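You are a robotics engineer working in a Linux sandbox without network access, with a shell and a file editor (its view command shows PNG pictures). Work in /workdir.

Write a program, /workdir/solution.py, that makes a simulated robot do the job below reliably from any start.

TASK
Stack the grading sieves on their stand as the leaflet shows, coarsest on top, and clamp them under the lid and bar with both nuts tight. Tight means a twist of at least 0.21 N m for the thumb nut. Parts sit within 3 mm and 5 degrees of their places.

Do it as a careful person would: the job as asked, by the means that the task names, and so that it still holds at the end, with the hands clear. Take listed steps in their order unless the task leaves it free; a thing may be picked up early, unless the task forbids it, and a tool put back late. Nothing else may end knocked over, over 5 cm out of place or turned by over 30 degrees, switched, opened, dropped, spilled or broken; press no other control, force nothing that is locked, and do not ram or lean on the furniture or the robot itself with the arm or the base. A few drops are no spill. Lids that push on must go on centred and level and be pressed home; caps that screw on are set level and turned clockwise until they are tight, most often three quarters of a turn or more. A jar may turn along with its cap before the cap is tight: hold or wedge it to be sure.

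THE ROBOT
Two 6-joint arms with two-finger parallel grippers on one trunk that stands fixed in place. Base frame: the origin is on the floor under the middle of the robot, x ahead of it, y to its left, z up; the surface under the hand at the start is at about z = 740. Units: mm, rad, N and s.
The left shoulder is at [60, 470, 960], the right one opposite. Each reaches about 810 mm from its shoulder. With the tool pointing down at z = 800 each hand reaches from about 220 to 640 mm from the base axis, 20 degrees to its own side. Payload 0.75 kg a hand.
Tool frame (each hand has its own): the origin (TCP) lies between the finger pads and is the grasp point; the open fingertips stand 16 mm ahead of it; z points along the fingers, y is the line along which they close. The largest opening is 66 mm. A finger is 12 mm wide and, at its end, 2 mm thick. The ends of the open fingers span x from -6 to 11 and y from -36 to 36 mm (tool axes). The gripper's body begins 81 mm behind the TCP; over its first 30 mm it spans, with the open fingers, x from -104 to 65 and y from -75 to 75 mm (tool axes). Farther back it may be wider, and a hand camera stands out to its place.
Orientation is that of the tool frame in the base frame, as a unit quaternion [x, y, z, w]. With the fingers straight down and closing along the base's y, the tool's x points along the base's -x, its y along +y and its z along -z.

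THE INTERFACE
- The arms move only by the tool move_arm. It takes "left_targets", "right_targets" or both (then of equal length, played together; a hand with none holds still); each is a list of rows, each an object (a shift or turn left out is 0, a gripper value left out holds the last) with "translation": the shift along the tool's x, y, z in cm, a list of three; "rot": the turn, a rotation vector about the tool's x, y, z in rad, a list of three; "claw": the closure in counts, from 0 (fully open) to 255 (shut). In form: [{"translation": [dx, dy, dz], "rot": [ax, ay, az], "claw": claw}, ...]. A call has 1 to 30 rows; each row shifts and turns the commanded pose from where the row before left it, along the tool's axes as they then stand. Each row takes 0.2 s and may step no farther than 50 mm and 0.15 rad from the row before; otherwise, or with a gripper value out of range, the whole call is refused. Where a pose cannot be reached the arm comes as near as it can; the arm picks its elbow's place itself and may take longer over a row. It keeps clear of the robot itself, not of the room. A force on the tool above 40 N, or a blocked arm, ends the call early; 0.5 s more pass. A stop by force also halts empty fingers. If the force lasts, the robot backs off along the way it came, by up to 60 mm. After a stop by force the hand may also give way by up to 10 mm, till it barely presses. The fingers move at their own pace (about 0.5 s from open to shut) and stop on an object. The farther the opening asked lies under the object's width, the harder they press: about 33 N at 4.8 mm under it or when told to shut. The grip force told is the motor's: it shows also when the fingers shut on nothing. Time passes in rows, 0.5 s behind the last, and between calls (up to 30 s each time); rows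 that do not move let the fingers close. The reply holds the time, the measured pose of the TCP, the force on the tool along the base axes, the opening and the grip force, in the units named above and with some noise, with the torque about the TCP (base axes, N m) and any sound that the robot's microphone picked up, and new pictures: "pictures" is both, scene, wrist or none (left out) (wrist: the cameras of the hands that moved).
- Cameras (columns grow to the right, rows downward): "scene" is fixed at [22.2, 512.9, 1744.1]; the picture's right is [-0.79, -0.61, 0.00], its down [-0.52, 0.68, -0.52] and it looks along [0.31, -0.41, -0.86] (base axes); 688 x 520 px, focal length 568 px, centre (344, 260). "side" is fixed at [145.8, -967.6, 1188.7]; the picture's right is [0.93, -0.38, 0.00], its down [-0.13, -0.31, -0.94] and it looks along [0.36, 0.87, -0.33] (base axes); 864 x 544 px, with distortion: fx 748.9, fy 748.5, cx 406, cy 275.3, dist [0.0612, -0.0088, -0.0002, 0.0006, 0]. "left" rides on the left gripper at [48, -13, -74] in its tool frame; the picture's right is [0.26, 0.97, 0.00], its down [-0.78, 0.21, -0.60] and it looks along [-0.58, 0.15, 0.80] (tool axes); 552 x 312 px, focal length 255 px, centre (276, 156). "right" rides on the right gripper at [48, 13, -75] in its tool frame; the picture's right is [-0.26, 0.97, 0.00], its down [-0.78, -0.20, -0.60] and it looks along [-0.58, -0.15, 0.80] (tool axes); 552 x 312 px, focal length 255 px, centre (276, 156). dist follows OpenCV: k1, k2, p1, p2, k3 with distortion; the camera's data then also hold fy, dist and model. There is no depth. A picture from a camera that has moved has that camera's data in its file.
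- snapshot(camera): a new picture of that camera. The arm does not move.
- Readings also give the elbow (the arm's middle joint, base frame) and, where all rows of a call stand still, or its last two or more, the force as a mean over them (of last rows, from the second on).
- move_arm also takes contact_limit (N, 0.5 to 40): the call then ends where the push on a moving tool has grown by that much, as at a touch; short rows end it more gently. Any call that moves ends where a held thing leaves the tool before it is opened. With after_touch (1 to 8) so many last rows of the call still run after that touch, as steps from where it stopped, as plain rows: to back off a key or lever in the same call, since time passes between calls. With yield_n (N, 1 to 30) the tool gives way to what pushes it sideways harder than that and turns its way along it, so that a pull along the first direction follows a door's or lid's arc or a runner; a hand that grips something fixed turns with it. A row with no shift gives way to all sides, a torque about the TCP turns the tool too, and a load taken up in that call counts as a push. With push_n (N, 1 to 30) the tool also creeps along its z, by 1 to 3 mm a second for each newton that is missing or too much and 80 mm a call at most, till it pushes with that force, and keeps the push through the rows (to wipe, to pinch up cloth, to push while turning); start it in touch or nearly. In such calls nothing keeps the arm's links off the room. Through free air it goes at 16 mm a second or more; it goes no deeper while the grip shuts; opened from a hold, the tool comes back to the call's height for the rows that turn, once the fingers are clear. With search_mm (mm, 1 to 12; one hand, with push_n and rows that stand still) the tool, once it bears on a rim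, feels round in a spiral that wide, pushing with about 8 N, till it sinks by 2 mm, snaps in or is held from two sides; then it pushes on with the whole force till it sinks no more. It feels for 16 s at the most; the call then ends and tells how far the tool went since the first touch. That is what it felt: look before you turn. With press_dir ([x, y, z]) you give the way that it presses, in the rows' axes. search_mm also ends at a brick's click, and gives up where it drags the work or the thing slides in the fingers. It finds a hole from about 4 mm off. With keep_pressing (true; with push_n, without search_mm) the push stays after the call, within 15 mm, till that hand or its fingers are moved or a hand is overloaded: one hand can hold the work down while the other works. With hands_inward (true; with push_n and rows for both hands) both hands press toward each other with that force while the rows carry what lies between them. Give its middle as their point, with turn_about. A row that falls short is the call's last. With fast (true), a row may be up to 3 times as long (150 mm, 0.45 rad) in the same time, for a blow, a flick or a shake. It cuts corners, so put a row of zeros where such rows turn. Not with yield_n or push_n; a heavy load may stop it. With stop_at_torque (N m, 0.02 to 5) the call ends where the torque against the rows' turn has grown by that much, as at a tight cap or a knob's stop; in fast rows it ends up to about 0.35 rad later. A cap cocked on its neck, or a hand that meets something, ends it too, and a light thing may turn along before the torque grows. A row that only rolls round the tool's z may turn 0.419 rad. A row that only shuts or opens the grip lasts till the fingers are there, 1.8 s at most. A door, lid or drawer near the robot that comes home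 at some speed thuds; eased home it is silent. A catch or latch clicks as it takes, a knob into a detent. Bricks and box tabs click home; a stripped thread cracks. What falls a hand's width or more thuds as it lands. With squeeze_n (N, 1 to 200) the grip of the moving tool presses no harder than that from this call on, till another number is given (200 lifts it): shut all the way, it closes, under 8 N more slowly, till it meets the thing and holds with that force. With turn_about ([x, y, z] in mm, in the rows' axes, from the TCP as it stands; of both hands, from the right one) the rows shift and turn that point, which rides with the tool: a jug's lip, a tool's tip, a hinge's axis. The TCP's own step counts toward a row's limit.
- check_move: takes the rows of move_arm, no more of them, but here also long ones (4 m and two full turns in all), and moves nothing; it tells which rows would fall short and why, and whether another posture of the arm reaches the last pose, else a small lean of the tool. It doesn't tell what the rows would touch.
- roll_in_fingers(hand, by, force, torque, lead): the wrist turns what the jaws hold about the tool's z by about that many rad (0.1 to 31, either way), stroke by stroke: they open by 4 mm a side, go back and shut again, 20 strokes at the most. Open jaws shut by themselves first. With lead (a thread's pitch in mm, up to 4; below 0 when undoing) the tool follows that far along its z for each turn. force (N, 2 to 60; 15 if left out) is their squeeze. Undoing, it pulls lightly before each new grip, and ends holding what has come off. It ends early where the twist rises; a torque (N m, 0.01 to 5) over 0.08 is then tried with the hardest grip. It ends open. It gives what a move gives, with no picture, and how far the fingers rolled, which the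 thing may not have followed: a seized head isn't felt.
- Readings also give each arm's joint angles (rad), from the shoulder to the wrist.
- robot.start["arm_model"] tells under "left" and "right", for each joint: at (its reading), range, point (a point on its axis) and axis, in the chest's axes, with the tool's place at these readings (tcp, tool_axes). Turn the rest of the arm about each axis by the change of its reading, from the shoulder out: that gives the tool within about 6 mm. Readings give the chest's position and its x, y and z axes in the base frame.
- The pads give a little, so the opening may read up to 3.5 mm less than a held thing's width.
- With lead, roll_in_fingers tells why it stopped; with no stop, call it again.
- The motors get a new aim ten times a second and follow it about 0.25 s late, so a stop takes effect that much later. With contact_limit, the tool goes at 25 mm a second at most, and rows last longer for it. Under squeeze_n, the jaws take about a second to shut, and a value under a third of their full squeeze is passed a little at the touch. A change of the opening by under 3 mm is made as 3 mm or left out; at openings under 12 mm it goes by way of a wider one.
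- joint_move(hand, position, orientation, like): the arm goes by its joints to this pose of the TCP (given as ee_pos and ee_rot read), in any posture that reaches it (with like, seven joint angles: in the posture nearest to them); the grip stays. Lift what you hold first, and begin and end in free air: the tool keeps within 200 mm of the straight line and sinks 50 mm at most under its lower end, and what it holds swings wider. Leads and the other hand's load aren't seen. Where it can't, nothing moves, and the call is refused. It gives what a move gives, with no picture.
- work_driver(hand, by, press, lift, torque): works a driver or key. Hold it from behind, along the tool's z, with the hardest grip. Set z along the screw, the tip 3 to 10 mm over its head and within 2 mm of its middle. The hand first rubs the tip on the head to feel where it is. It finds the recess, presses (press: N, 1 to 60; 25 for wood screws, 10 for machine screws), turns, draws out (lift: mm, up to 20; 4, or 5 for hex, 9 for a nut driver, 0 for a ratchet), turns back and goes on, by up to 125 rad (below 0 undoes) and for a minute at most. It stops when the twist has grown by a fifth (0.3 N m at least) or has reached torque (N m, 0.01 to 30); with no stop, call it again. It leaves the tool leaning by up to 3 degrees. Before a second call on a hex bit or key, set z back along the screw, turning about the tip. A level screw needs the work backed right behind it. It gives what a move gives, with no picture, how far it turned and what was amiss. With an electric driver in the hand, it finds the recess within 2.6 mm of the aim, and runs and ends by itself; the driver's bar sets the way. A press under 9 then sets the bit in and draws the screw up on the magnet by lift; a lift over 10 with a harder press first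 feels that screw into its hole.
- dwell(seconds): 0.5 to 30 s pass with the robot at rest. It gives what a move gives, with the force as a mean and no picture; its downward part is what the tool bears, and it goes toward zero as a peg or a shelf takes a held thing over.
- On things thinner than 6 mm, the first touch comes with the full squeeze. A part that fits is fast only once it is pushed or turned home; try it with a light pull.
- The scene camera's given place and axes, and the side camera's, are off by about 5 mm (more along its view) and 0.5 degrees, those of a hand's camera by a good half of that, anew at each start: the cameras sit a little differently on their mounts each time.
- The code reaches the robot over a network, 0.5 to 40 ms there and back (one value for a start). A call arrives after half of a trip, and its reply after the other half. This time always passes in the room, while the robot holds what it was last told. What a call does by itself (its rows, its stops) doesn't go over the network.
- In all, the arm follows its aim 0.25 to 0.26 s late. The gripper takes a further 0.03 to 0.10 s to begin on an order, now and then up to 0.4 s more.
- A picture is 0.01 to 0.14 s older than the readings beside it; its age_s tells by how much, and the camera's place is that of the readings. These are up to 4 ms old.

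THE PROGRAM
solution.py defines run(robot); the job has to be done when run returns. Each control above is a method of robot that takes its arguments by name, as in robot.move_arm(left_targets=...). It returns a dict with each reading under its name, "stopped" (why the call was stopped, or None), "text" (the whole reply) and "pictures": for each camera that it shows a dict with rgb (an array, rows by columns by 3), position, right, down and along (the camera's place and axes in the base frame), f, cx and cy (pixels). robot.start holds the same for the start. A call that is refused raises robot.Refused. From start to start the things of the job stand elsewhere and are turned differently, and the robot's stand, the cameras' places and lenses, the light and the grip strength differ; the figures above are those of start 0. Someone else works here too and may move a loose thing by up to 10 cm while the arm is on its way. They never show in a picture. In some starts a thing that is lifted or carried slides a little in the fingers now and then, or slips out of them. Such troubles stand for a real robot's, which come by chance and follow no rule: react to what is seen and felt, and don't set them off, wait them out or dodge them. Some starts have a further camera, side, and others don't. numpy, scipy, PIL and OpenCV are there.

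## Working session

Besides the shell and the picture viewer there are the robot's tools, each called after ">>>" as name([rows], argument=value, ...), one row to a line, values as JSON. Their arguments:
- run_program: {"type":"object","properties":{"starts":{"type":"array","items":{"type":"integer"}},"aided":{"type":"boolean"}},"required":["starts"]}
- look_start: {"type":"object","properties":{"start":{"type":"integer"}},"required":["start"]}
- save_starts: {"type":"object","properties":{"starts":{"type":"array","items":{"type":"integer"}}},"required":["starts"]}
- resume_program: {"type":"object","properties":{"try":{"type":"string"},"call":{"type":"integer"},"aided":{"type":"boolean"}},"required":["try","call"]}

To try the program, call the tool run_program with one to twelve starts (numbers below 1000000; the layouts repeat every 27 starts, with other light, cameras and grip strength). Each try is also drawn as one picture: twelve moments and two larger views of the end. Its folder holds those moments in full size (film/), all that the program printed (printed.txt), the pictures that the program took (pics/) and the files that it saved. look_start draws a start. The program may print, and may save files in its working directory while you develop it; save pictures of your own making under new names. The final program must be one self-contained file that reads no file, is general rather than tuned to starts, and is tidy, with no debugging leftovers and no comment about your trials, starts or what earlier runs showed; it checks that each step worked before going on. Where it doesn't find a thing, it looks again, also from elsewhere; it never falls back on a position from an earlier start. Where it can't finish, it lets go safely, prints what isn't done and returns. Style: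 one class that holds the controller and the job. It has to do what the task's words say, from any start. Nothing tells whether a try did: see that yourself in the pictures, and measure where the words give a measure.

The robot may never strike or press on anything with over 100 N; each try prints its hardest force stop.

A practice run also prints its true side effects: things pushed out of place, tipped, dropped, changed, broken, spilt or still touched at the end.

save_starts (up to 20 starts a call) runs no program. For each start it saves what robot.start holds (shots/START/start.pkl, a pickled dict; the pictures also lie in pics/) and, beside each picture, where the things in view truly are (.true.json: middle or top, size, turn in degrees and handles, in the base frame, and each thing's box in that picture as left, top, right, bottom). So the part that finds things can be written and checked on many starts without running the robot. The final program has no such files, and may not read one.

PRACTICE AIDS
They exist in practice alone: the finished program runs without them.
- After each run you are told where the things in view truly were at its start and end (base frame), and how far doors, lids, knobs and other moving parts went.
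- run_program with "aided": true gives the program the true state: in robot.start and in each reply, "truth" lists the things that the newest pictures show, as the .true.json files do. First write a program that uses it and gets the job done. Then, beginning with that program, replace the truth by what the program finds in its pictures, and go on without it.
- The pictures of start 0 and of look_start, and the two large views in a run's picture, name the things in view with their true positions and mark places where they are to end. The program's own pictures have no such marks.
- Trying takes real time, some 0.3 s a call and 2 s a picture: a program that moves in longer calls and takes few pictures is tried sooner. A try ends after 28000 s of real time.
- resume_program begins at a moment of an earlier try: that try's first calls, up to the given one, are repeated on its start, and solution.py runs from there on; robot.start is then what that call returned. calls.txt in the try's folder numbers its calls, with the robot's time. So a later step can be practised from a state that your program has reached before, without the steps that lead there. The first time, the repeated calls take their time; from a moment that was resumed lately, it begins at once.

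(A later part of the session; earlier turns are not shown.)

View /workdir/v/a.png

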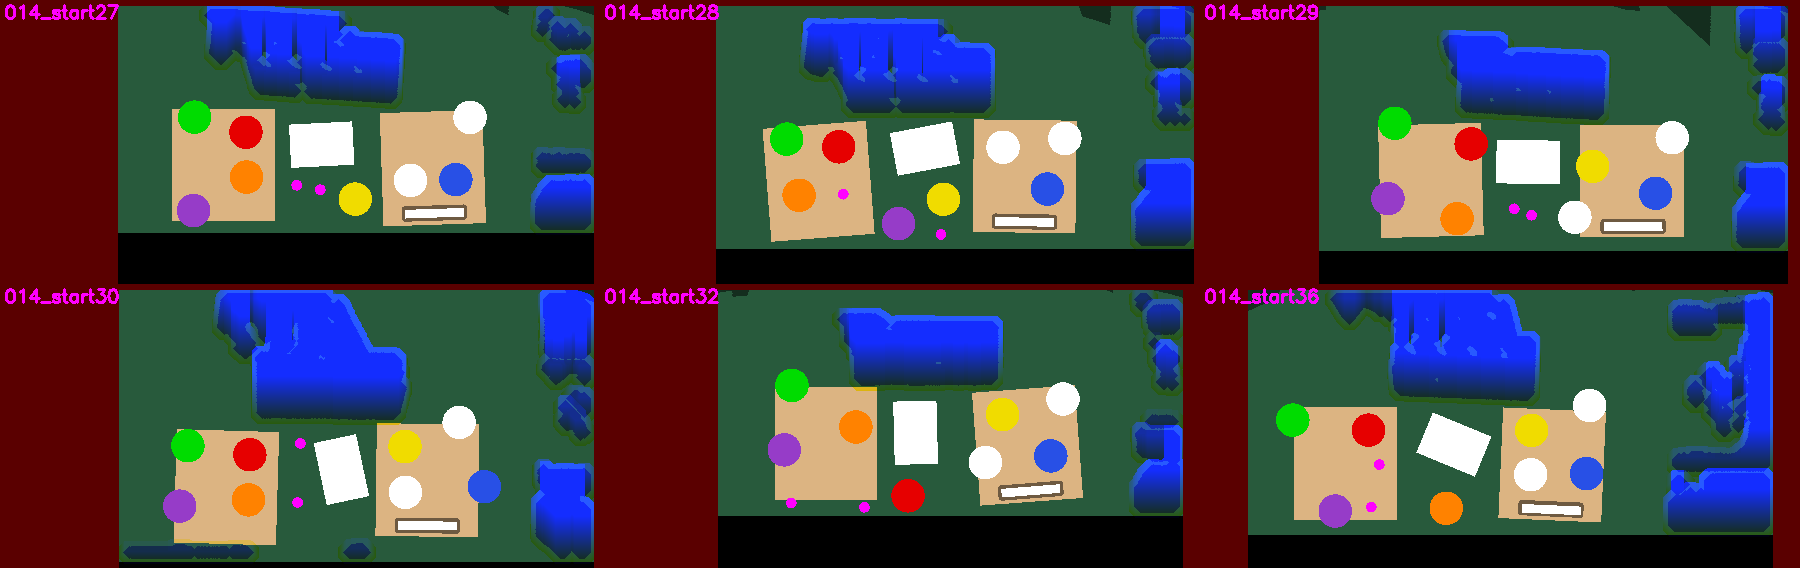

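```bash
cd /workdir && ls && wc -l src/*.py && cat src/a_kin.py src/b_shapes.py
```

```text
__pycache__
build.py
cal9.pkl
cal9b.pkl
dev.py
exp_survey.py
fit0.py
job.py
pics
rec.py
runs
shots
solution.py
src
start0
t1.py
t10.py
t11.py
t2.py
t3.py
t4.py
t5.py
t6.py
t7.py
t8.py
t9.py
tools.py
v
vt.py
  126 src/a_kin.py
  191 src/b_shapes.py
  162 src/c_motion.py
  313 src/d_vision.py
  146 src/e_plan.py
  938 total
"""Stack the grading sieves on their stand and clamp them under the lid and bar.

Lengths are in mm, angles in rad, and places in the robot's base frame.
"""
from types import SimpleNamespace

import cv2
import numpy as np
from scipy import ndimage
from scipy.spatial.transform import Rotation

UP = np.array([0.0, 0.0, 1.0])
DEG = np.pi / 180

# The arms: six driven joints each, mirrored about the robot's middle.
DRIVEN = [0, 1, 3, 4, 5, 6]
UPPER_ARM = np.array([60.0, 0.0, 300.0])
FOREARM, HAND = 300.0, 199.7
LOWEST = np.array([-2.9, -1.7, 0.35, -2.9, -1.75, -2.95])
HIGHEST = np.array([2.9, 1.18, 2.9, 2.9, 2.12, 2.95])
PLAY = np.array([3, 12, 8, 6, 4, 5]) / 1000         # how far friction keeps each joint behind its aim
SAG = np.array([0, 15, 0, 0, 0, 0]) / 1000
STILL = {'rot': [0, 0, 0]}


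def turn(axis, angle):
    """Rotation matrices about x, y or z (axis 0, 1 or 2) for one angle or many."""
    angle = np.asarray(angle, float)
    i, j = (axis + 1) % 3, (axis + 2) % 3
    matrix = np.zeros(angle.shape + (3, 3))
    matrix[..., axis, axis] = 1
    matrix[..., i, i] = matrix[..., j, j] = np.cos(angle)
    matrix[..., j, i] = np.sin(angle)
    matrix[..., i, j] = -np.sin(angle)
    return matrix


def from_vector(vector):
    return Rotation.from_rotvec(vector).as_matrix()


def to_vector(matrix):
    return Rotation.from_matrix(matrix).as_rotvec()


def unit(vector):
    return vector / (np.linalg.norm(vector, axis=-1, keepdims=True) + 1e-12)


def heading(vector):
    return np.arctan2(vector[1], vector[0])


def level(angle):
    """The horizontal unit vector with this heading."""
    return np.array([np.cos(angle), np.sin(angle), 0.0])


def wrap(angle, period=2 * np.pi):
    return (angle + period / 2) % period - period / 2


def apart(a, b):
    """Horizontal distance."""
    return np.hypot(a[0] - b[0], a[1] - b[1])


def pointing(yaw, lean=0.0, bank=0.0):
    """Tool axes: fingers down, camera looking along yaw, fingertips swung that way by lean."""
    return turn(2, yaw) @ turn(1, -lean) @ turn(0, bank) @ np.diag([-1.0, 1.0, -1.0])


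def links(arm, joints):
    """TCP, tool axes, and a point on and the direction of each joint's axis."""
    q = np.moveaxis(np.asarray(joints, float), -1, 0)
    frames = [turn(2, arm.sign * q[0])]
    for axis, angle in ((1, q[1]), (1, q[2]), (2, arm.sign * q[3]), (1, q[4]), (2, arm.sign * q[5])):
        frames.append(frames[-1] @ turn(axis, angle))
    elbow = arm.shoulder + frames[1] @ UPPER_ARM
    wrist = elbow + FOREARM * frames[2][..., 2]
    pivots = [arm.shoulder, arm.shoulder, elbow, wrist, wrist, wrist]
    axes = [arm.sign * f[..., 2] if k in (0, 3, 5) else f[..., 1] for k, f in enumerate(frames)]
    return wrist + HAND * frames[5][..., 2], frames[5], pivots, axes


def forward(arm, joints):
    return links(arm, joints)[:2]


def jacobian(arm, joints, point):
    """How a point that rides with the tool shifts and turns with each joint."""
    _, _, pivots, axes = links(arm, joints)
    axes = np.array(axes)
    return np.hstack([np.cross(axes, point - np.array(pivots)), axes]).T


def inverse(arm, place, axes):
    """The elbow-up joint angles for a tool pose, or None where it is out of reach."""
    wrist = place - HAND * axes[:, 2] - arm.shoulder
    upper, crank = np.linalg.norm(UPPER_ARM), np.arctan2(UPPER_ARM[0], UPPER_ARM[2])
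    cosine = (wrist @ wrist - upper ** 2 - FOREARM ** 2) / (2 * upper * FOREARM)
    if abs(cosine) >= 1:
        return None
    bend, waist = np.arccos(cosine), heading(wrist)
    lift = np.arctan2(np.hypot(*wrist[:2]), wrist[2]) - np.arctan2(FOREARM * np.sin(bend), upper + FOREARM * cosine)
    rest = (turn(2, waist) @ turn(1, lift + bend)).T @ axes
    roll = wrap(np.arctan2(rest[1, 2], rest[0, 2]), np.pi)
    rest = turn(2, -roll) @ rest
    pitch, spin = np.arctan2(rest[0, 2], rest[2, 2]), np.arctan2(rest[1, 0], rest[1, 1])
    joints = np.array([arm.sign * waist, lift - crank, bend + crank, arm.sign * roll, pitch, arm.sign * spin])
    return joints if (joints > LOWEST).all() and (joints < HIGHEST).all() else None


def camera_pose(picture):
    u, _, v = np.linalg.svd(np.array([picture['right'], picture['down'], picture['along']]).T)
    return np.array(picture['position'], float), u @ v


def upright(direction):
    """The least turn that makes this direction point straight up."""
    axis = np.cross(direction, UP)
    return from_vector(unit(axis) * np.arctan2(np.linalg.norm(axis), direction[2]))


def tilt(axes):
    return np.arccos(np.clip(axes[2, 2], -1, 1))


# Colours as points in the plane of hue and saturation, after white balance.
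PAINTS = {
    'table': (-0.165, 0.17), 'board': (0.30, 0.20), 'grey': (0.01, 0.01),
    'purple': (-0.01, -0.48), 'blue': (-0.44, -0.41), 'green': (-0.28, 0.46),
    'yellow': (0.53, 0.58), 'orange': (0.71, 0.31), 'red': (0.80, 0.05),
}
LABELS = list(PAINTS)
TABLE_RGB = np.array([0.735, 1.0, 0.80])
SIEVES = ['purple', 'blue', 'green', 'yellow', 'orange', 'red']     # finest to coarsest

# The things, each measured from the middle of its foot.
TABLE, BOARD = 740.0, 748.0
RADIUS, BORE, RIM, SKIRT = 49.2, 46.3, 29.0, 7.0
PITCH = RIM - SKIRT
BASE, POST, COLLAR, STUD = np.array([95.0, 65.0, 20.0]), 72.0, 201.0, 229.0
BAR, BAR_LIFT = np.array([88.0, 13.0, 10.0]), 7.0
LID_RADIUS, LID_TOP, KNOB_RADIUS, KNOB_TOP = 50.0, 8.0, 14.0, 25.0
NUT_RADIUS, NUT_TOP = 15.0, 16.0
MIDDLE = {'sieve': 18.0, 'pan': 18.0, 'lid': 8.0, 'bar': 8.0, 'nut': 10.0, 'stand': 20.0}
OPENING = {'sieve': 30.0, 'pan': 30.0, 'lid': 52.0, 'bar': 50.0, 'nut': 55.0}    # of the fingers, to take each
LEANS = (0, 10, -10, 20, -20, 30, -30, 42, -42)
# Postures for the first look round: bearing, reach, height, yaw, lean and bank.
SURVEY = [(15, 250, 1040, -30, -10, 0), (12, 420, 1040, -25, -10, 0), (30, 300, 1030, -20, -10, 15),
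          (55, 330, 1030, 0, -10, 0), (55, 480, 1030, -80, 0, 15), (45, 480, 1040, 0, -5, -10),
          (35, 520, 1030, -150, 0, 0), (15, 480, 1030, -70, 0, 0), (8, 500, 1030, 90, 0, 0), (10, 330, 1030, 60, -10, -15)]

# The grid of the plan views of the table.
CELL = 3.0
GRID_X, GRID_Y = np.meshgrid(np.arange(150, 1000, CELL), np.arange(-800, 1000, CELL), indexing='ij')


def chroma(rgb):
    red, green, blue = np.moveaxis(rgb, -1, 0)
    return np.stack([red - (green + blue) / 2, 0.866 * (green - blue)], -1) / (rgb.max(-1, keepdims=True) + 2)


def sample(image, pixels):
    """An image's values at any array of (column, row) places."""
    flat = pixels.reshape(-1, 2).astype(np.float32)
    padded = np.resize(flat, (len(flat) // 1000 + 1, 1000, 2))
    values = cv2.remap(image, padded, None, cv2.INTER_LINEAR, borderMode=cv2.BORDER_REPLICATE)
    return values.reshape(-1, *image.shape[2:])[:len(flat)].reshape(pixels.shape[:-1] + image.shape[2:])


def circle(radius, height, middle=(0.0, 0.0), count=72):
    """An outline is an array of [point, tangent, way out of the surface] rows."""
    out = turn(2, np.arange(count) * 2 * np.pi / count)[..., 0]
    return np.stack([radius * out + [*middle, height], np.cross(UP, out), out], 1)


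def line(start, end, out):
    start, end = np.array(start, float), np.array(end, float)
    count = max(3, int(np.linalg.norm(end - start) / 5))
    points = start + np.outer((np.arange(count) + 0.5) / count, end - start)
    return np.stack(np.broadcast_arrays(points, unit(end - start), np.array(out, float)), 1)


def faces(outline, eye):
    return np.einsum('ij,ij->i', outline[:, 2], eye - outline[:, 0]) > 0


def wall(top, drop, eye):
    """The silhouette of an upright wall: its foot where it faces the eye, else its top."""
    outline = top.copy()
    outline[faces(top, eye), 0, 2] -= drop
    return outline


def hollow(top, bottom, eye):
    """The silhouette of the inside of a round wall, less what its near side hides."""
    top, bottom, radius = top * [[1], [1], [-1]], bottom * [[1], [1], [-1]], np.hypot(*top[0, 0, :2])
    outline = np.where(faces(top, eye)[:, None, None], bottom, top)
    points = outline[:, 0]
    at_rim = points + (eye - points) * ((top[0, 0, 2] - points[:, 2]) / (eye[2] - points[:, 2]))[:, None]
    return outline[np.hypot(*at_rim[:, :2].T) < radius + 0.01]


def rectangle(size):
    x, y, z = size
    return np.vstack([line((k * x, -y, z), (k * x, y, z), (k, 0, 0)) for k in (1, -1)]
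                     + [line((-x, k * y, z), (x, k * y, z), (0, k, 0)) for k in (1, -1)])


def rod(middle, radius, low, high, eye):
    side = unit(np.cross(UP, eye - [*middle, 0]))
    return np.vstack([line(k * radius * side + [*middle, low], k * radius * side + [*middle, high], k * side)
                      for k in (1, -1)])


def outlines(part, eye):
    """The edges that a part shows to an eye in its own frame, each with the test that finds it."""
    if part.kind == 'sieve':
        return [(part.name, wall(circle(RADIUS, RIM), PITCH, eye)), (part.name, hollow(circle(BORE, RIM), circle(42, 5), eye))]
    if part.kind == 'pan':
        return [('light', wall(circle(RADIUS, RIM), PITCH, eye))]
    if part.kind == 'lid':
        return [('light', wall(circle(LID_RADIUS, LID_TOP), 2, eye)),
                ('dark', wall(circle(KNOB_RADIUS, KNOB_TOP, count=36), KNOB_TOP - LID_TOP, eye))]
    if part.kind == 'bar':
        return [('grey', wall(rectangle(BAR), BAR[2], eye))] + [
            ('dark', circle(4.2, BAR[2], (x, 0), 10)) for x in (POST, -POST)]
    if part.kind == 'nut':
        return [('grey', wall(circle(NUT_RADIUS, NUT_TOP, count=48), NUT_TOP, eye))]
    return [('grey', wall(rectangle(BASE), BASE[2], eye)),
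            ('dark', np.vstack([wall(circle(51.7, BASE[2] + 4), 4, eye), hollow(circle(47.3, BASE[2] + 4), circle(47.3, BASE[2]), eye)]))]


def stencil(kind, yaw):
    """Where a part's own colour lies in a plan view, and where the table shows around it."""
    reach = {'stand': 150, 'bar': 114, 'nut': 36}.get(kind, 78)
    x, y = np.mgrid[-reach:reach + 1:CELL, -reach:reach + 1:CELL]
    along, across = np.abs(x * np.cos(yaw) + y * np.sin(yaw)), np.abs(y * np.cos(yaw) - x * np.sin(yaw))
    if kind in ('stand', 'bar'):
        size = BASE if kind == 'stand' else BAR
        beyond = np.maximum(along - size[0], across - size[1])
    else:
        beyond = np.hypot(x, y) - (NUT_RADIUS if kind == 'nut' else RADIUS)
    if kind == 'sieve':
        return abs(beyond + 1) < 2.5, (beyond < -25) | (abs(beyond - 22) < 5)
    return beyond < -3, abs(beyond - 13) < 5


def finger(width, side):
    """The corners of one finger in the tool frame."""
    corners = np.array([[-7, 0, 17], [7, 0, 17], [-7, 3, 17], [7, 3, 17], [-24, 0, -58], [24, 0, -58],
                        [-25, 24, -45], [25, 24, -45], [-25, 26, -68], [25, 26, -68]], float)
    return (corners + [0, width / 2, 0]) * [1, side, 1]


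def hand_balls(arm, width):
    """Balls (x, y, z, radius) that fill the gripper, the first four of them its fingertips."""
    half = width / 2
    balls = [(0, k * (half + y), z, r) for y, z, r in ((1, 11, 5), (4, -2, 9), (7, -18, 13)) for k in (1, -1)]
    balls += [(j * x, k * (half + 11), z, 15) for x, z in ((8, -36), (11, -58)) for j in (1, -1) for k in (1, -1)]
    balls += [(x, y, -94, 19) for x in (13, -13) for y in (-60, -30, 0, 30, 60)]
    balls += [(-8, 0, -125, 30), (0, 0, -165, 32), (0, 0, -200, 35), (50, 13 * arm.sign, -85, 16)]
    return np.array(balls + [(-60, 0, -120, 23), (-85, 0, -112, 27), (-103, 0, -105, 25)], float)


def part_balls(part):
    """Balls that fill a part, in its own frame."""
    if part.kind == 'nut':
        return np.array([[0, 0, 12, 15.0]])
    if part.kind == 'bar':
        return np.array([[x, 0, 9, 13] for x in np.linspace(-76, 76, 9)])
    radius = 8 if part.kind == 'lid' else 14
    return np.column_stack([circle(RADIUS - radius, radius, count=16)[:, 0], np.full(16, radius)])


def prism(place, top, radius, size=(0, 0), yaw=0.0):
    """An upright obstacle: a rectangle of this half size, widened all round by the radius."""
    return [place[0], place[1], top, radius, size[0], size[1], yaw]


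def prism_gap(points, prisms):
    """The level distance from each point to each prism, below zero inside."""
    x, y, _, radius, half_x, half_y, yaw = np.asarray(prisms, float).reshape(-1, 7).T
    dx, dy = points[..., :1] - x, points[..., 1:2] - y
    along = abs(dx * np.cos(yaw) + dy * np.sin(yaw)) - half_x
    across = abs(dy * np.cos(yaw) - dx * np.sin(yaw)) - half_y
    return np.hypot(np.maximum(along, 0), np.maximum(across, 0)) + np.minimum(np.maximum(along, across), 0) - radius


def footprint(part):
    yaw = heading(part.axes[:, 0])
    if part.kind in ('stand', 'bar'):
        size = BASE if part.kind == 'stand' else BAR
        return prism(part.place, part.place[2] + size[2], 0, size, yaw)
    radius, height = (NUT_RADIUS, NUT_TOP) if part.kind == 'nut' else (RADIUS, RIM)
    return prism(part.place, part.place[2] + height + radius * np.sin(tilt(part.axes)), radius + 1)


def at_cells(image, points):
    """A plan view's values under these points."""
    rows = np.clip(np.rint((points[..., 0] - GRID_X[0, 0]) / CELL), 0, image.shape[0] - 1).astype(int)
    columns = np.clip(np.rint((points[..., 1] - GRID_Y[0, 0]) / CELL), 0, image.shape[1] - 1).astype(int)
    return image[rows, columns]


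def rectangles(mask, least_area):
    """The smallest rectangles round a mask's large patches, largest first, as prisms."""
    patches, count = ndimage.label(mask)
    areas = np.bincount(patches.ravel())[1:] * CELL ** 2
    found = []
    for index in np.argsort(-areas)[:(areas > least_area).sum()]:
        cells = patches == index + 1
        middle, size, angle = cv2.minAreaRect(np.float32([GRID_X[cells], GRID_Y[cells]]).T.copy())
        found.append(prism(middle, 0, 0, np.array(size) / 2 + CELL / 2, angle * DEG))
    return found
```

```bash
cd /workdir && cat src/c_motion.py src/e_plan.py
```

```text
class SieveStacker:
    """Sees the table, moves the arms and does the job. A step that fails raises RuntimeError."""

    def __init__(self, robot):
        self.robot, self.now = robot, robot.start
        self.arms = [self.new_arm('left', -1), self.new_arm('right', 1)]
        self.stand = self.new_part('stand', 'stand')
        self.layers = [self.new_part('pan', 'pan')] + [self.new_part('sieve', name) for name in SIEVES]
        self.layers += [self.new_part('lid', 'lid'), self.new_part('bar', 'bar')]
        self.nuts = [self.new_part('nut', name) for name in ('first nut', 'second nut')]
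        self.parts = self.layers + self.nuts
        self.held = None            # the part in a hand and its pose in that tool's frame
        self.room = None            # the table, the boards and what stands on them
        self.gains, self.sightings = {}, []

    def new_arm(self, name, sign):
        arm = SimpleNamespace(name=name, sign=sign, shoulder=np.array([60.0, -470.0 * sign, 960.0]),
                              error=np.zeros(12), sense=np.zeros(6), parked=False)
        arm.aim, arm.sent = self.reading(arm), self.read_pose(arm)
        tcp, tool = forward(arm, arm.aim)
        eye, axes = camera_pose(self.now['pictures'][name])
        arm.mount = tool.T @ (eye - tcp), tool.T @ axes
        return arm

    @staticmethod
    def new_part(kind, name):
        return SimpleNamespace(kind=kind, name=name, place=None, axes=np.eye(3), mark=None, seated=False)

    # ----- readings -----

    def reading(self, arm):
        return np.array(self.now[arm.name + '_joint angles'])[DRIVEN]

    def read_pose(self, arm):
        return np.array(self.now[arm.name + '_ee_pos']), Rotation.from_quat(self.now[arm.name + '_ee_rot']).as_matrix()

    def opening(self, arm):
        return self.now[arm.name + '_width']

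    def joints(self, arm):
        """The joint angles with their zero errors taken out."""
        return self.reading(arm) + arm.error[:6]

    def pose(self, arm):
        return forward(arm, self.joints(arm))

    # ----- moving -----

    def send(self, arm, rows, **options):
        """Play rows on one arm; False if they were cut short."""
        for first in range(0, len(rows), 30):
            self.now = self.robot.move_arm(**{arm.name + '_targets': rows[first:first + 30]}, **options)
            if self.now['stopped']:
                arm.aim, arm.sent, arm.sense = self.reading(arm), self.read_pose(arm), np.zeros(6)
                if self.held and 'left the tool' in self.now['stopped']:
                    self.held.part.place, name, self.held = None, self.held.part.name, None
                    raise RuntimeError(f'the {name} slipped out of the fingers')
                return False
        return True

    def drive(self, arm, aims, step=40.0, **options):
        """Command a run of joint angles, as rows no longer than step."""
        rows = []
        for aim in aims:
            places, axes = forward(arm, np.linspace(arm.aim, aim, 13))
            shift = np.linalg.norm(np.diff(places, axis=0), axis=1).max()
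            swing = np.linalg.norm(to_vector(axes[:-1].transpose(0, 2, 1) @ axes[1:]), axis=1).max()
            count = int(12 * max(shift / step, swing / 0.135)) + 1
            for place, tool in zip(*forward(arm, np.linspace(arm.aim, aim, count + 1)[1:])):
                rows.append({'translation': list(arm.sent[1].T @ (place - arm.sent[0]) / 10),
                             'rot': list(to_vector(arm.sent[1].T @ tool))})
                arm.sent = place, tool
            arm.aim = aim
        return self.send(arm, rows, **options)

    @staticmethod
    def load(arm, joints):
        """How much each joint's sag and friction grow with the arm's reach."""
        return np.array([1, apart(links(arm, joints)[2][3], arm.shoulder) / 500, 1, 1, 1, 1])

    def move(self, arm, path, step=40.0, **options):
        """Go through true joint angles, aiming each joint ahead by its sag and friction."""
        aims, last = [], self.joints(arm)
        for joints in path:
            sense = np.where(abs(joints - last) > 0.003, np.sign(joints - last), arm.sense)
            if (sense != arm.sense).any():
                aims.append(last - arm.error[:6] + (sense * PLAY - SAG) * self.load(arm, last))
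            aims.append(joints - arm.error[:6] + (sense * PLAY - SAG) * self.load(arm, joints))
            arm.sense, last = sense, joints
        arm.parked = False
        return self.drive(arm, aims, step, **options)

    def slide(self, arm, place, axes, step=15.0, **options):
        """Go to a pose in a straight line."""
        start, tool = self.pose(arm)
        swing = to_vector(axes @ tool.T)
        shares = np.linspace(0, 1, int(np.linalg.norm(place - start) / 30) + 2)[1:]
        path = [inverse(arm, start + share * (place - start), from_vector(share * swing) @ tool) for share in shares]
        if any(joints is None for joints in path):
            raise RuntimeError(f'the {arm.name} arm cannot reach that far')
        return self.move(arm, path, step, **options)

    def nudge(self, arm, change, **options):
        """Turn joints by small angles, taking up the play of those that reverse."""
        sense = np.where(change != 0, np.sign(change), arm.sense)
        play = 0.7 * (sense - arm.sense) * PLAY * self.load(arm, arm.aim)
        arm.sense = sense
        return self.drive(arm, [arm.aim + change + play], 15.0, **options)

    def settle(self, arm, place, axes, across=1.0, height=2.0, point=np.zeros(3), tries=8):
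        """Bring a point of the tool to its place within these limits, moving as few of the sticky joints as will do."""
        weights = np.array([1 / across, 1 / across, 1 / height, 50, 50, 50])
        for _ in range(tries):
            tcp, tool = self.pose(arm)
            miss = np.r_[place + axes @ point - tcp - tool @ point, to_vector(axes @ tool.T)] * weights
            if np.hypot(*miss[:2]) < 1 and abs(miss[2]) < 1 and abs(miss[3:]).max() < 1.4:
                return True
            rows = jacobian(arm, self.joints(arm), tcp + tool @ point) * weights[:, None]
            choices = []
            for choice in range(1, 64):
                used = rows * (choice >> np.arange(6) & 1)
                change = np.linalg.solve(used.T @ used + np.eye(6), used.T @ miss)
                jitter = used * np.array([2, 3, 3, 3, 3, 2]) / 1000
                choices.append((((used @ change - miss) ** 2).sum() + (jitter ** 2).sum(), change))
            if not self.nudge(arm, min(choices, key=lambda choice: choice[0])[1]):
                break
        return False

    def set_fingers(self, arm, width):
        """Open the fingers to about this width, or shut them; gives the opening that results."""
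        self.send(arm, [{'claw': int(np.clip(255 * (1 - width / 66), 0, 255))}, STILL])
        return self.opening(arm)

    def look(self, arm):
        self.send(arm, [STILL], pictures='wrist')
        return self.develop(self.now, arm.name)

    def overlook(self):
        return self.develop(self.robot.snapshot(camera='scene'), 'scene')

    @staticmethod
    def posture(arm, bearing, reach, height, yaw=0, lean=0, bank=0):
        """Joint angles for a pose told from the shoulder, its angles in degrees toward the robot's middle."""
        place = arm.shoulder * [1, 1, 0] + reach * level(arm.sign * bearing * DEG) + height * UP
        return inverse(arm, place, pointing(arm.sign * (bearing + yaw) * DEG, lean * DEG, arm.sign * bank * DEG))

    def park(self, arm):
        if not arm.parked:
            self.travel(arm, self.posture(arm, 15, 250, 1040))
            arm.parked = True

    def take_turn(self, arm):
        """Get the other arm out of the way, and make sure of this one's commanded pose while it is in free air."""
        for other in self.arms:
            if other is not arm:
                self.park(other)
        if arm.parked:
            self.now = self.robot.joint_move(hand=arm.name, position=list(arm.sent[0]), like=list(np.insert(arm.aim, 2, 0)),
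                                             orientation=list(Rotation.from_matrix(arm.sent[1]).as_quat()))
            arm.parked = False

    # ----- the room -----

    def map_room(self, views):
        """Work out the table top, the boards on it, and the height of what stands there besides the parts."""
        (table, board), seen = self.plan_view(views, (TABLE + BOARD) / 2, [['table'], ['board']])
        cells = np.dstack([GRID_X, GRID_Y])
        bare = table + board > 0.5
        tops = rectangles(ndimage.binary_closing(ndimage.binary_opening(bare, iterations=2), iterations=6), 1e5)
        if not tops:
            raise RuntimeError('the table is not in view')
        boards = rectangles(ndimage.binary_opening(board > 0.5, iterations=3), 15000)
        inside = -prism_gap(cells, tops[:1])[..., 0]
        on_board = -prism_gap(cells, boards).min(-1, initial=999)
        known = prism_gap(cells, [footprint(part) for part in self.things()]).min(-1) < 25
        strange = ndimage.binary_opening((seen > 0) & ~bare & ~known & (inside > 10), iterations=6)
        # The leaflet rises from its front edge; so may anything else that hides the table.
        depth = np.zeros(GRID_X.shape)
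        for row in range(1, len(depth)):
            depth[row] = (depth[row - 1] + CELL) * strange[row]
        front = GRID_X[inside > 0].min()
        self.room = SimpleNamespace(
            inside=inside, on_board=on_board, taken=strange | (seen == 0),
            height=ndimage.maximum_filter(np.where(strange, TABLE + np.minimum(1.7 * depth + 10, 270), 0), 11),
            walls=np.where(GRID_X > front + 150, inside, inside[int((front + 150 - GRID_X[0, 0]) / CELL)]))
        bar = self.layers[-1]
        if bar.place is not None:
            self.room.taken |= prism_gap(cells, footprint(bar))[..., 0] < 10

    def surface(self, place, radius=0.0):
        if self.room is None:
            return (TABLE + BOARD) / 2
        return BOARD if at_cells(self.room.on_board, place) > -radius else TABLE

    def things(self):
        """All that rests at a known place."""
        return [part for part in [self.stand] + self.parts
                if part.place is not None and not (self.held and self.held.part is part)]

    def posts(self, stand=None):
        stand = stand or self.stand
        return [stand.place + side * POST * stand.axes[:, 0] for side in (1, -1)]

    def obstacles(self, but=()):
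        prisms = [footprint(part) for part in self.things() if not any(part is other for other in but)]
        if self.stand.place is not None:
            prisms += [prism(post, TABLE + top, radius) for post in self.posts() for top, radius in ((COLLAR, 7), (STUD, 4))]
        return prisms

    def clearance(self, arm, joints, prisms, width, carried=None):
        """The least gap between the arm, with what it carries, and the room, for each row of joint angles."""
        balls = hand_balls(arm, width)
        if carried:
            load = part_balls(carried.part)
            balls = np.vstack([balls, np.column_stack([carried.place + load[:, :3] @ carried.axes.T, load[:, 3]])])
        tcp, tool, pivots, _ = links(arm, np.atleast_2d(joints))
        points = tcp[:, None] + balls[:, :3] @ tool.transpose(0, 2, 1)
        forearm = pivots[3][:, None] + np.linspace(0.2, 1, 5)[:, None] * (pivots[2] - pivots[3])[:, None]
        points, radii = np.hstack([points, forearm]), np.r_[balls[:, 3], [35] * 5]
        beside, above = prism_gap(points, prisms), points[..., 2:] - np.reshape(prisms, (-1, 7))[:, 2]
        gaps = np.hypot(np.maximum(beside, 0), np.maximum(above, 0)) + np.minimum(np.maximum(beside, above), 0)
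        ground = points[..., 2] - BOARD
        ground[:, :4] += 25
        gaps = np.minimum(gaps.min(-1, initial=999), ground)
        if self.room:
            gaps = np.minimum(gaps, np.minimum(points[..., 2] - at_cells(self.room.height, points),
                                               at_cells(self.room.walls, points) - 10))
        return (gaps - radii).min(1)

    # ----- planning -----

    def travel(self, arm, goal):
        """Go to these joint angles by the shortest of a few ways that keeps well clear of everything."""
        start, prisms = self.joints(arm), self.obstacles()
        carried = self.held if self.held and self.held.arm is arm else None

        def lifted(joints, height, back):
            place, axes = forward(arm, joints)
            inward = unit((arm.shoulder - place) * [1, 1, 0])
            place = place + max(height - place[2], 0) * UP
            options = (inverse(arm, place + (back + more) * inward, axes) for more in range(0, 161, 20))
            return next((option for option in options if option is not None), joints)

        ways = [[goal]]
        for height in (850, 910, 1030, 1070):
            for back in (0, 90, 180):
                ways.append([lifted(start, height, 0), lifted(start, height, back),
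                             lifted(goal, height, back), lifted(goal, height, 0), goal])
                ways.append([lifted(start, height, back), lifted(goal, height, back), goal])
        rated = []
        for way in ways:
            joints = np.vstack([np.linspace(a, b, int(abs(b - a).max() / 0.05) + 2) for a, b in zip([start] + way, way)])
            gaps = self.clearance(arm, joints, prisms, self.opening(arm), carried)
            run = np.r_[0, np.linalg.norm(np.diff(forward(arm, joints)[0], axis=0), axis=1).cumsum()]
            wanted = np.minimum(np.minimum(gaps[0] + 0.2 * run, gaps[-1] + 0.2 * (run[-1] - run)), 32)
            rated.append((run[-1] + 60 * (wanted - gaps).max(), gaps.min() - min(gaps[0], 0), way))
        _, gap, way = min(rated, key=lambda rating: rating[0])
        if gap < -3:
            raise RuntimeError(f'the {arm.name} arm has no clear way')
        if not self.move(arm, way, 28.0 if carried else 42.0):
            raise RuntimeError(f'the {arm.name} arm met something on its way')

    def strain(self, arm, place, axes, prisms, width):
        """How awkward a tool pose is for the arm; infinite where it cannot be taken safely."""
        joints = inverse(arm, place, axes)
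        if joints is None:
            return np.inf
        gap = self.clearance(arm, joints, prisms, width)[0]
        stretch, straight = max(0.0, 0.85 - joints[2]), max(0.0, 0.45 - abs(joints[4]))
        twist = max(0.0, abs(joints[5]) - 2.0) + max(0.0, abs(joints[3]) - 0.8)
        return np.inf if gap < 3 else 10 * stretch ** 2 + 6 * straight + 2 * twist + max(0.0, 20 - gap) / 8

    def grip_pose(self, arm, part, place, axes, lean):
        """The tool's pose when it holds a part that has this pose: a sieve by its wall, else round its middle."""
        pad = {'lid': (0, 0, KNOB_TOP - 5.5), 'bar': (0, 0, 5), 'nut': (0, 0, 11.5)}.get(
            part.kind, (0, arm.sign * 47.8, RIM - 7))
        tool = axes @ pointing(0, lean)
        return place + axes @ pad - 8 * tool[:, 2], tool

    @staticmethod
    def spins(part, axes):
        """The part's axes turned in all the ways in which it looks the same."""
        return axes @ turn(2, np.arange(0, 360, 180 if part.kind == 'bar' else 15) * DEG)

    def best_grip(self, arm, part, place, axes, lean, rise):
        """The least strain of holding a part at this pose and a little above it, with the part's axes for it."""
        prisms = self.obstacles(but=[part] + [other for other in self.parts if other.seated])
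        rated = []
        for spun in self.spins(part, axes):
            tcp, tool = self.grip_pose(arm, part, place, spun, lean)
            strain = self.strain(arm, tcp, tool, prisms, OPENING[part.kind])
            if np.isfinite(strain):
                strain += self.strain(arm, tcp + rise * UP, tool, prisms, OPENING[part.kind])
            rated.append((strain, spun))
        return min(rated, key=lambda rating: rating[0])

    def plan(self, part, place, axes, arms=None, leans=LEANS):
        """The easiest way for one arm to take a part and set it at this pose without a new grip, or None."""
        plans = []
        for arm in arms or self.arms:
            for lean in np.array(leans) * DEG:
                setting, spun = self.best_grip(arm, part, place, axes, lean, 35)
                if np.isfinite(setting):
                    taking, _ = self.best_grip(arm, part, part.place, part.axes, lean, 45)
                    plans.append(SimpleNamespace(arm=arm, lean=lean, axes=spun, strain=taking + 1.5 * setting + 3 * abs(lean)))
        return min((plan for plan in plans if np.isfinite(plan.strain)), key=lambda plan: plan.strain, default=None)
```

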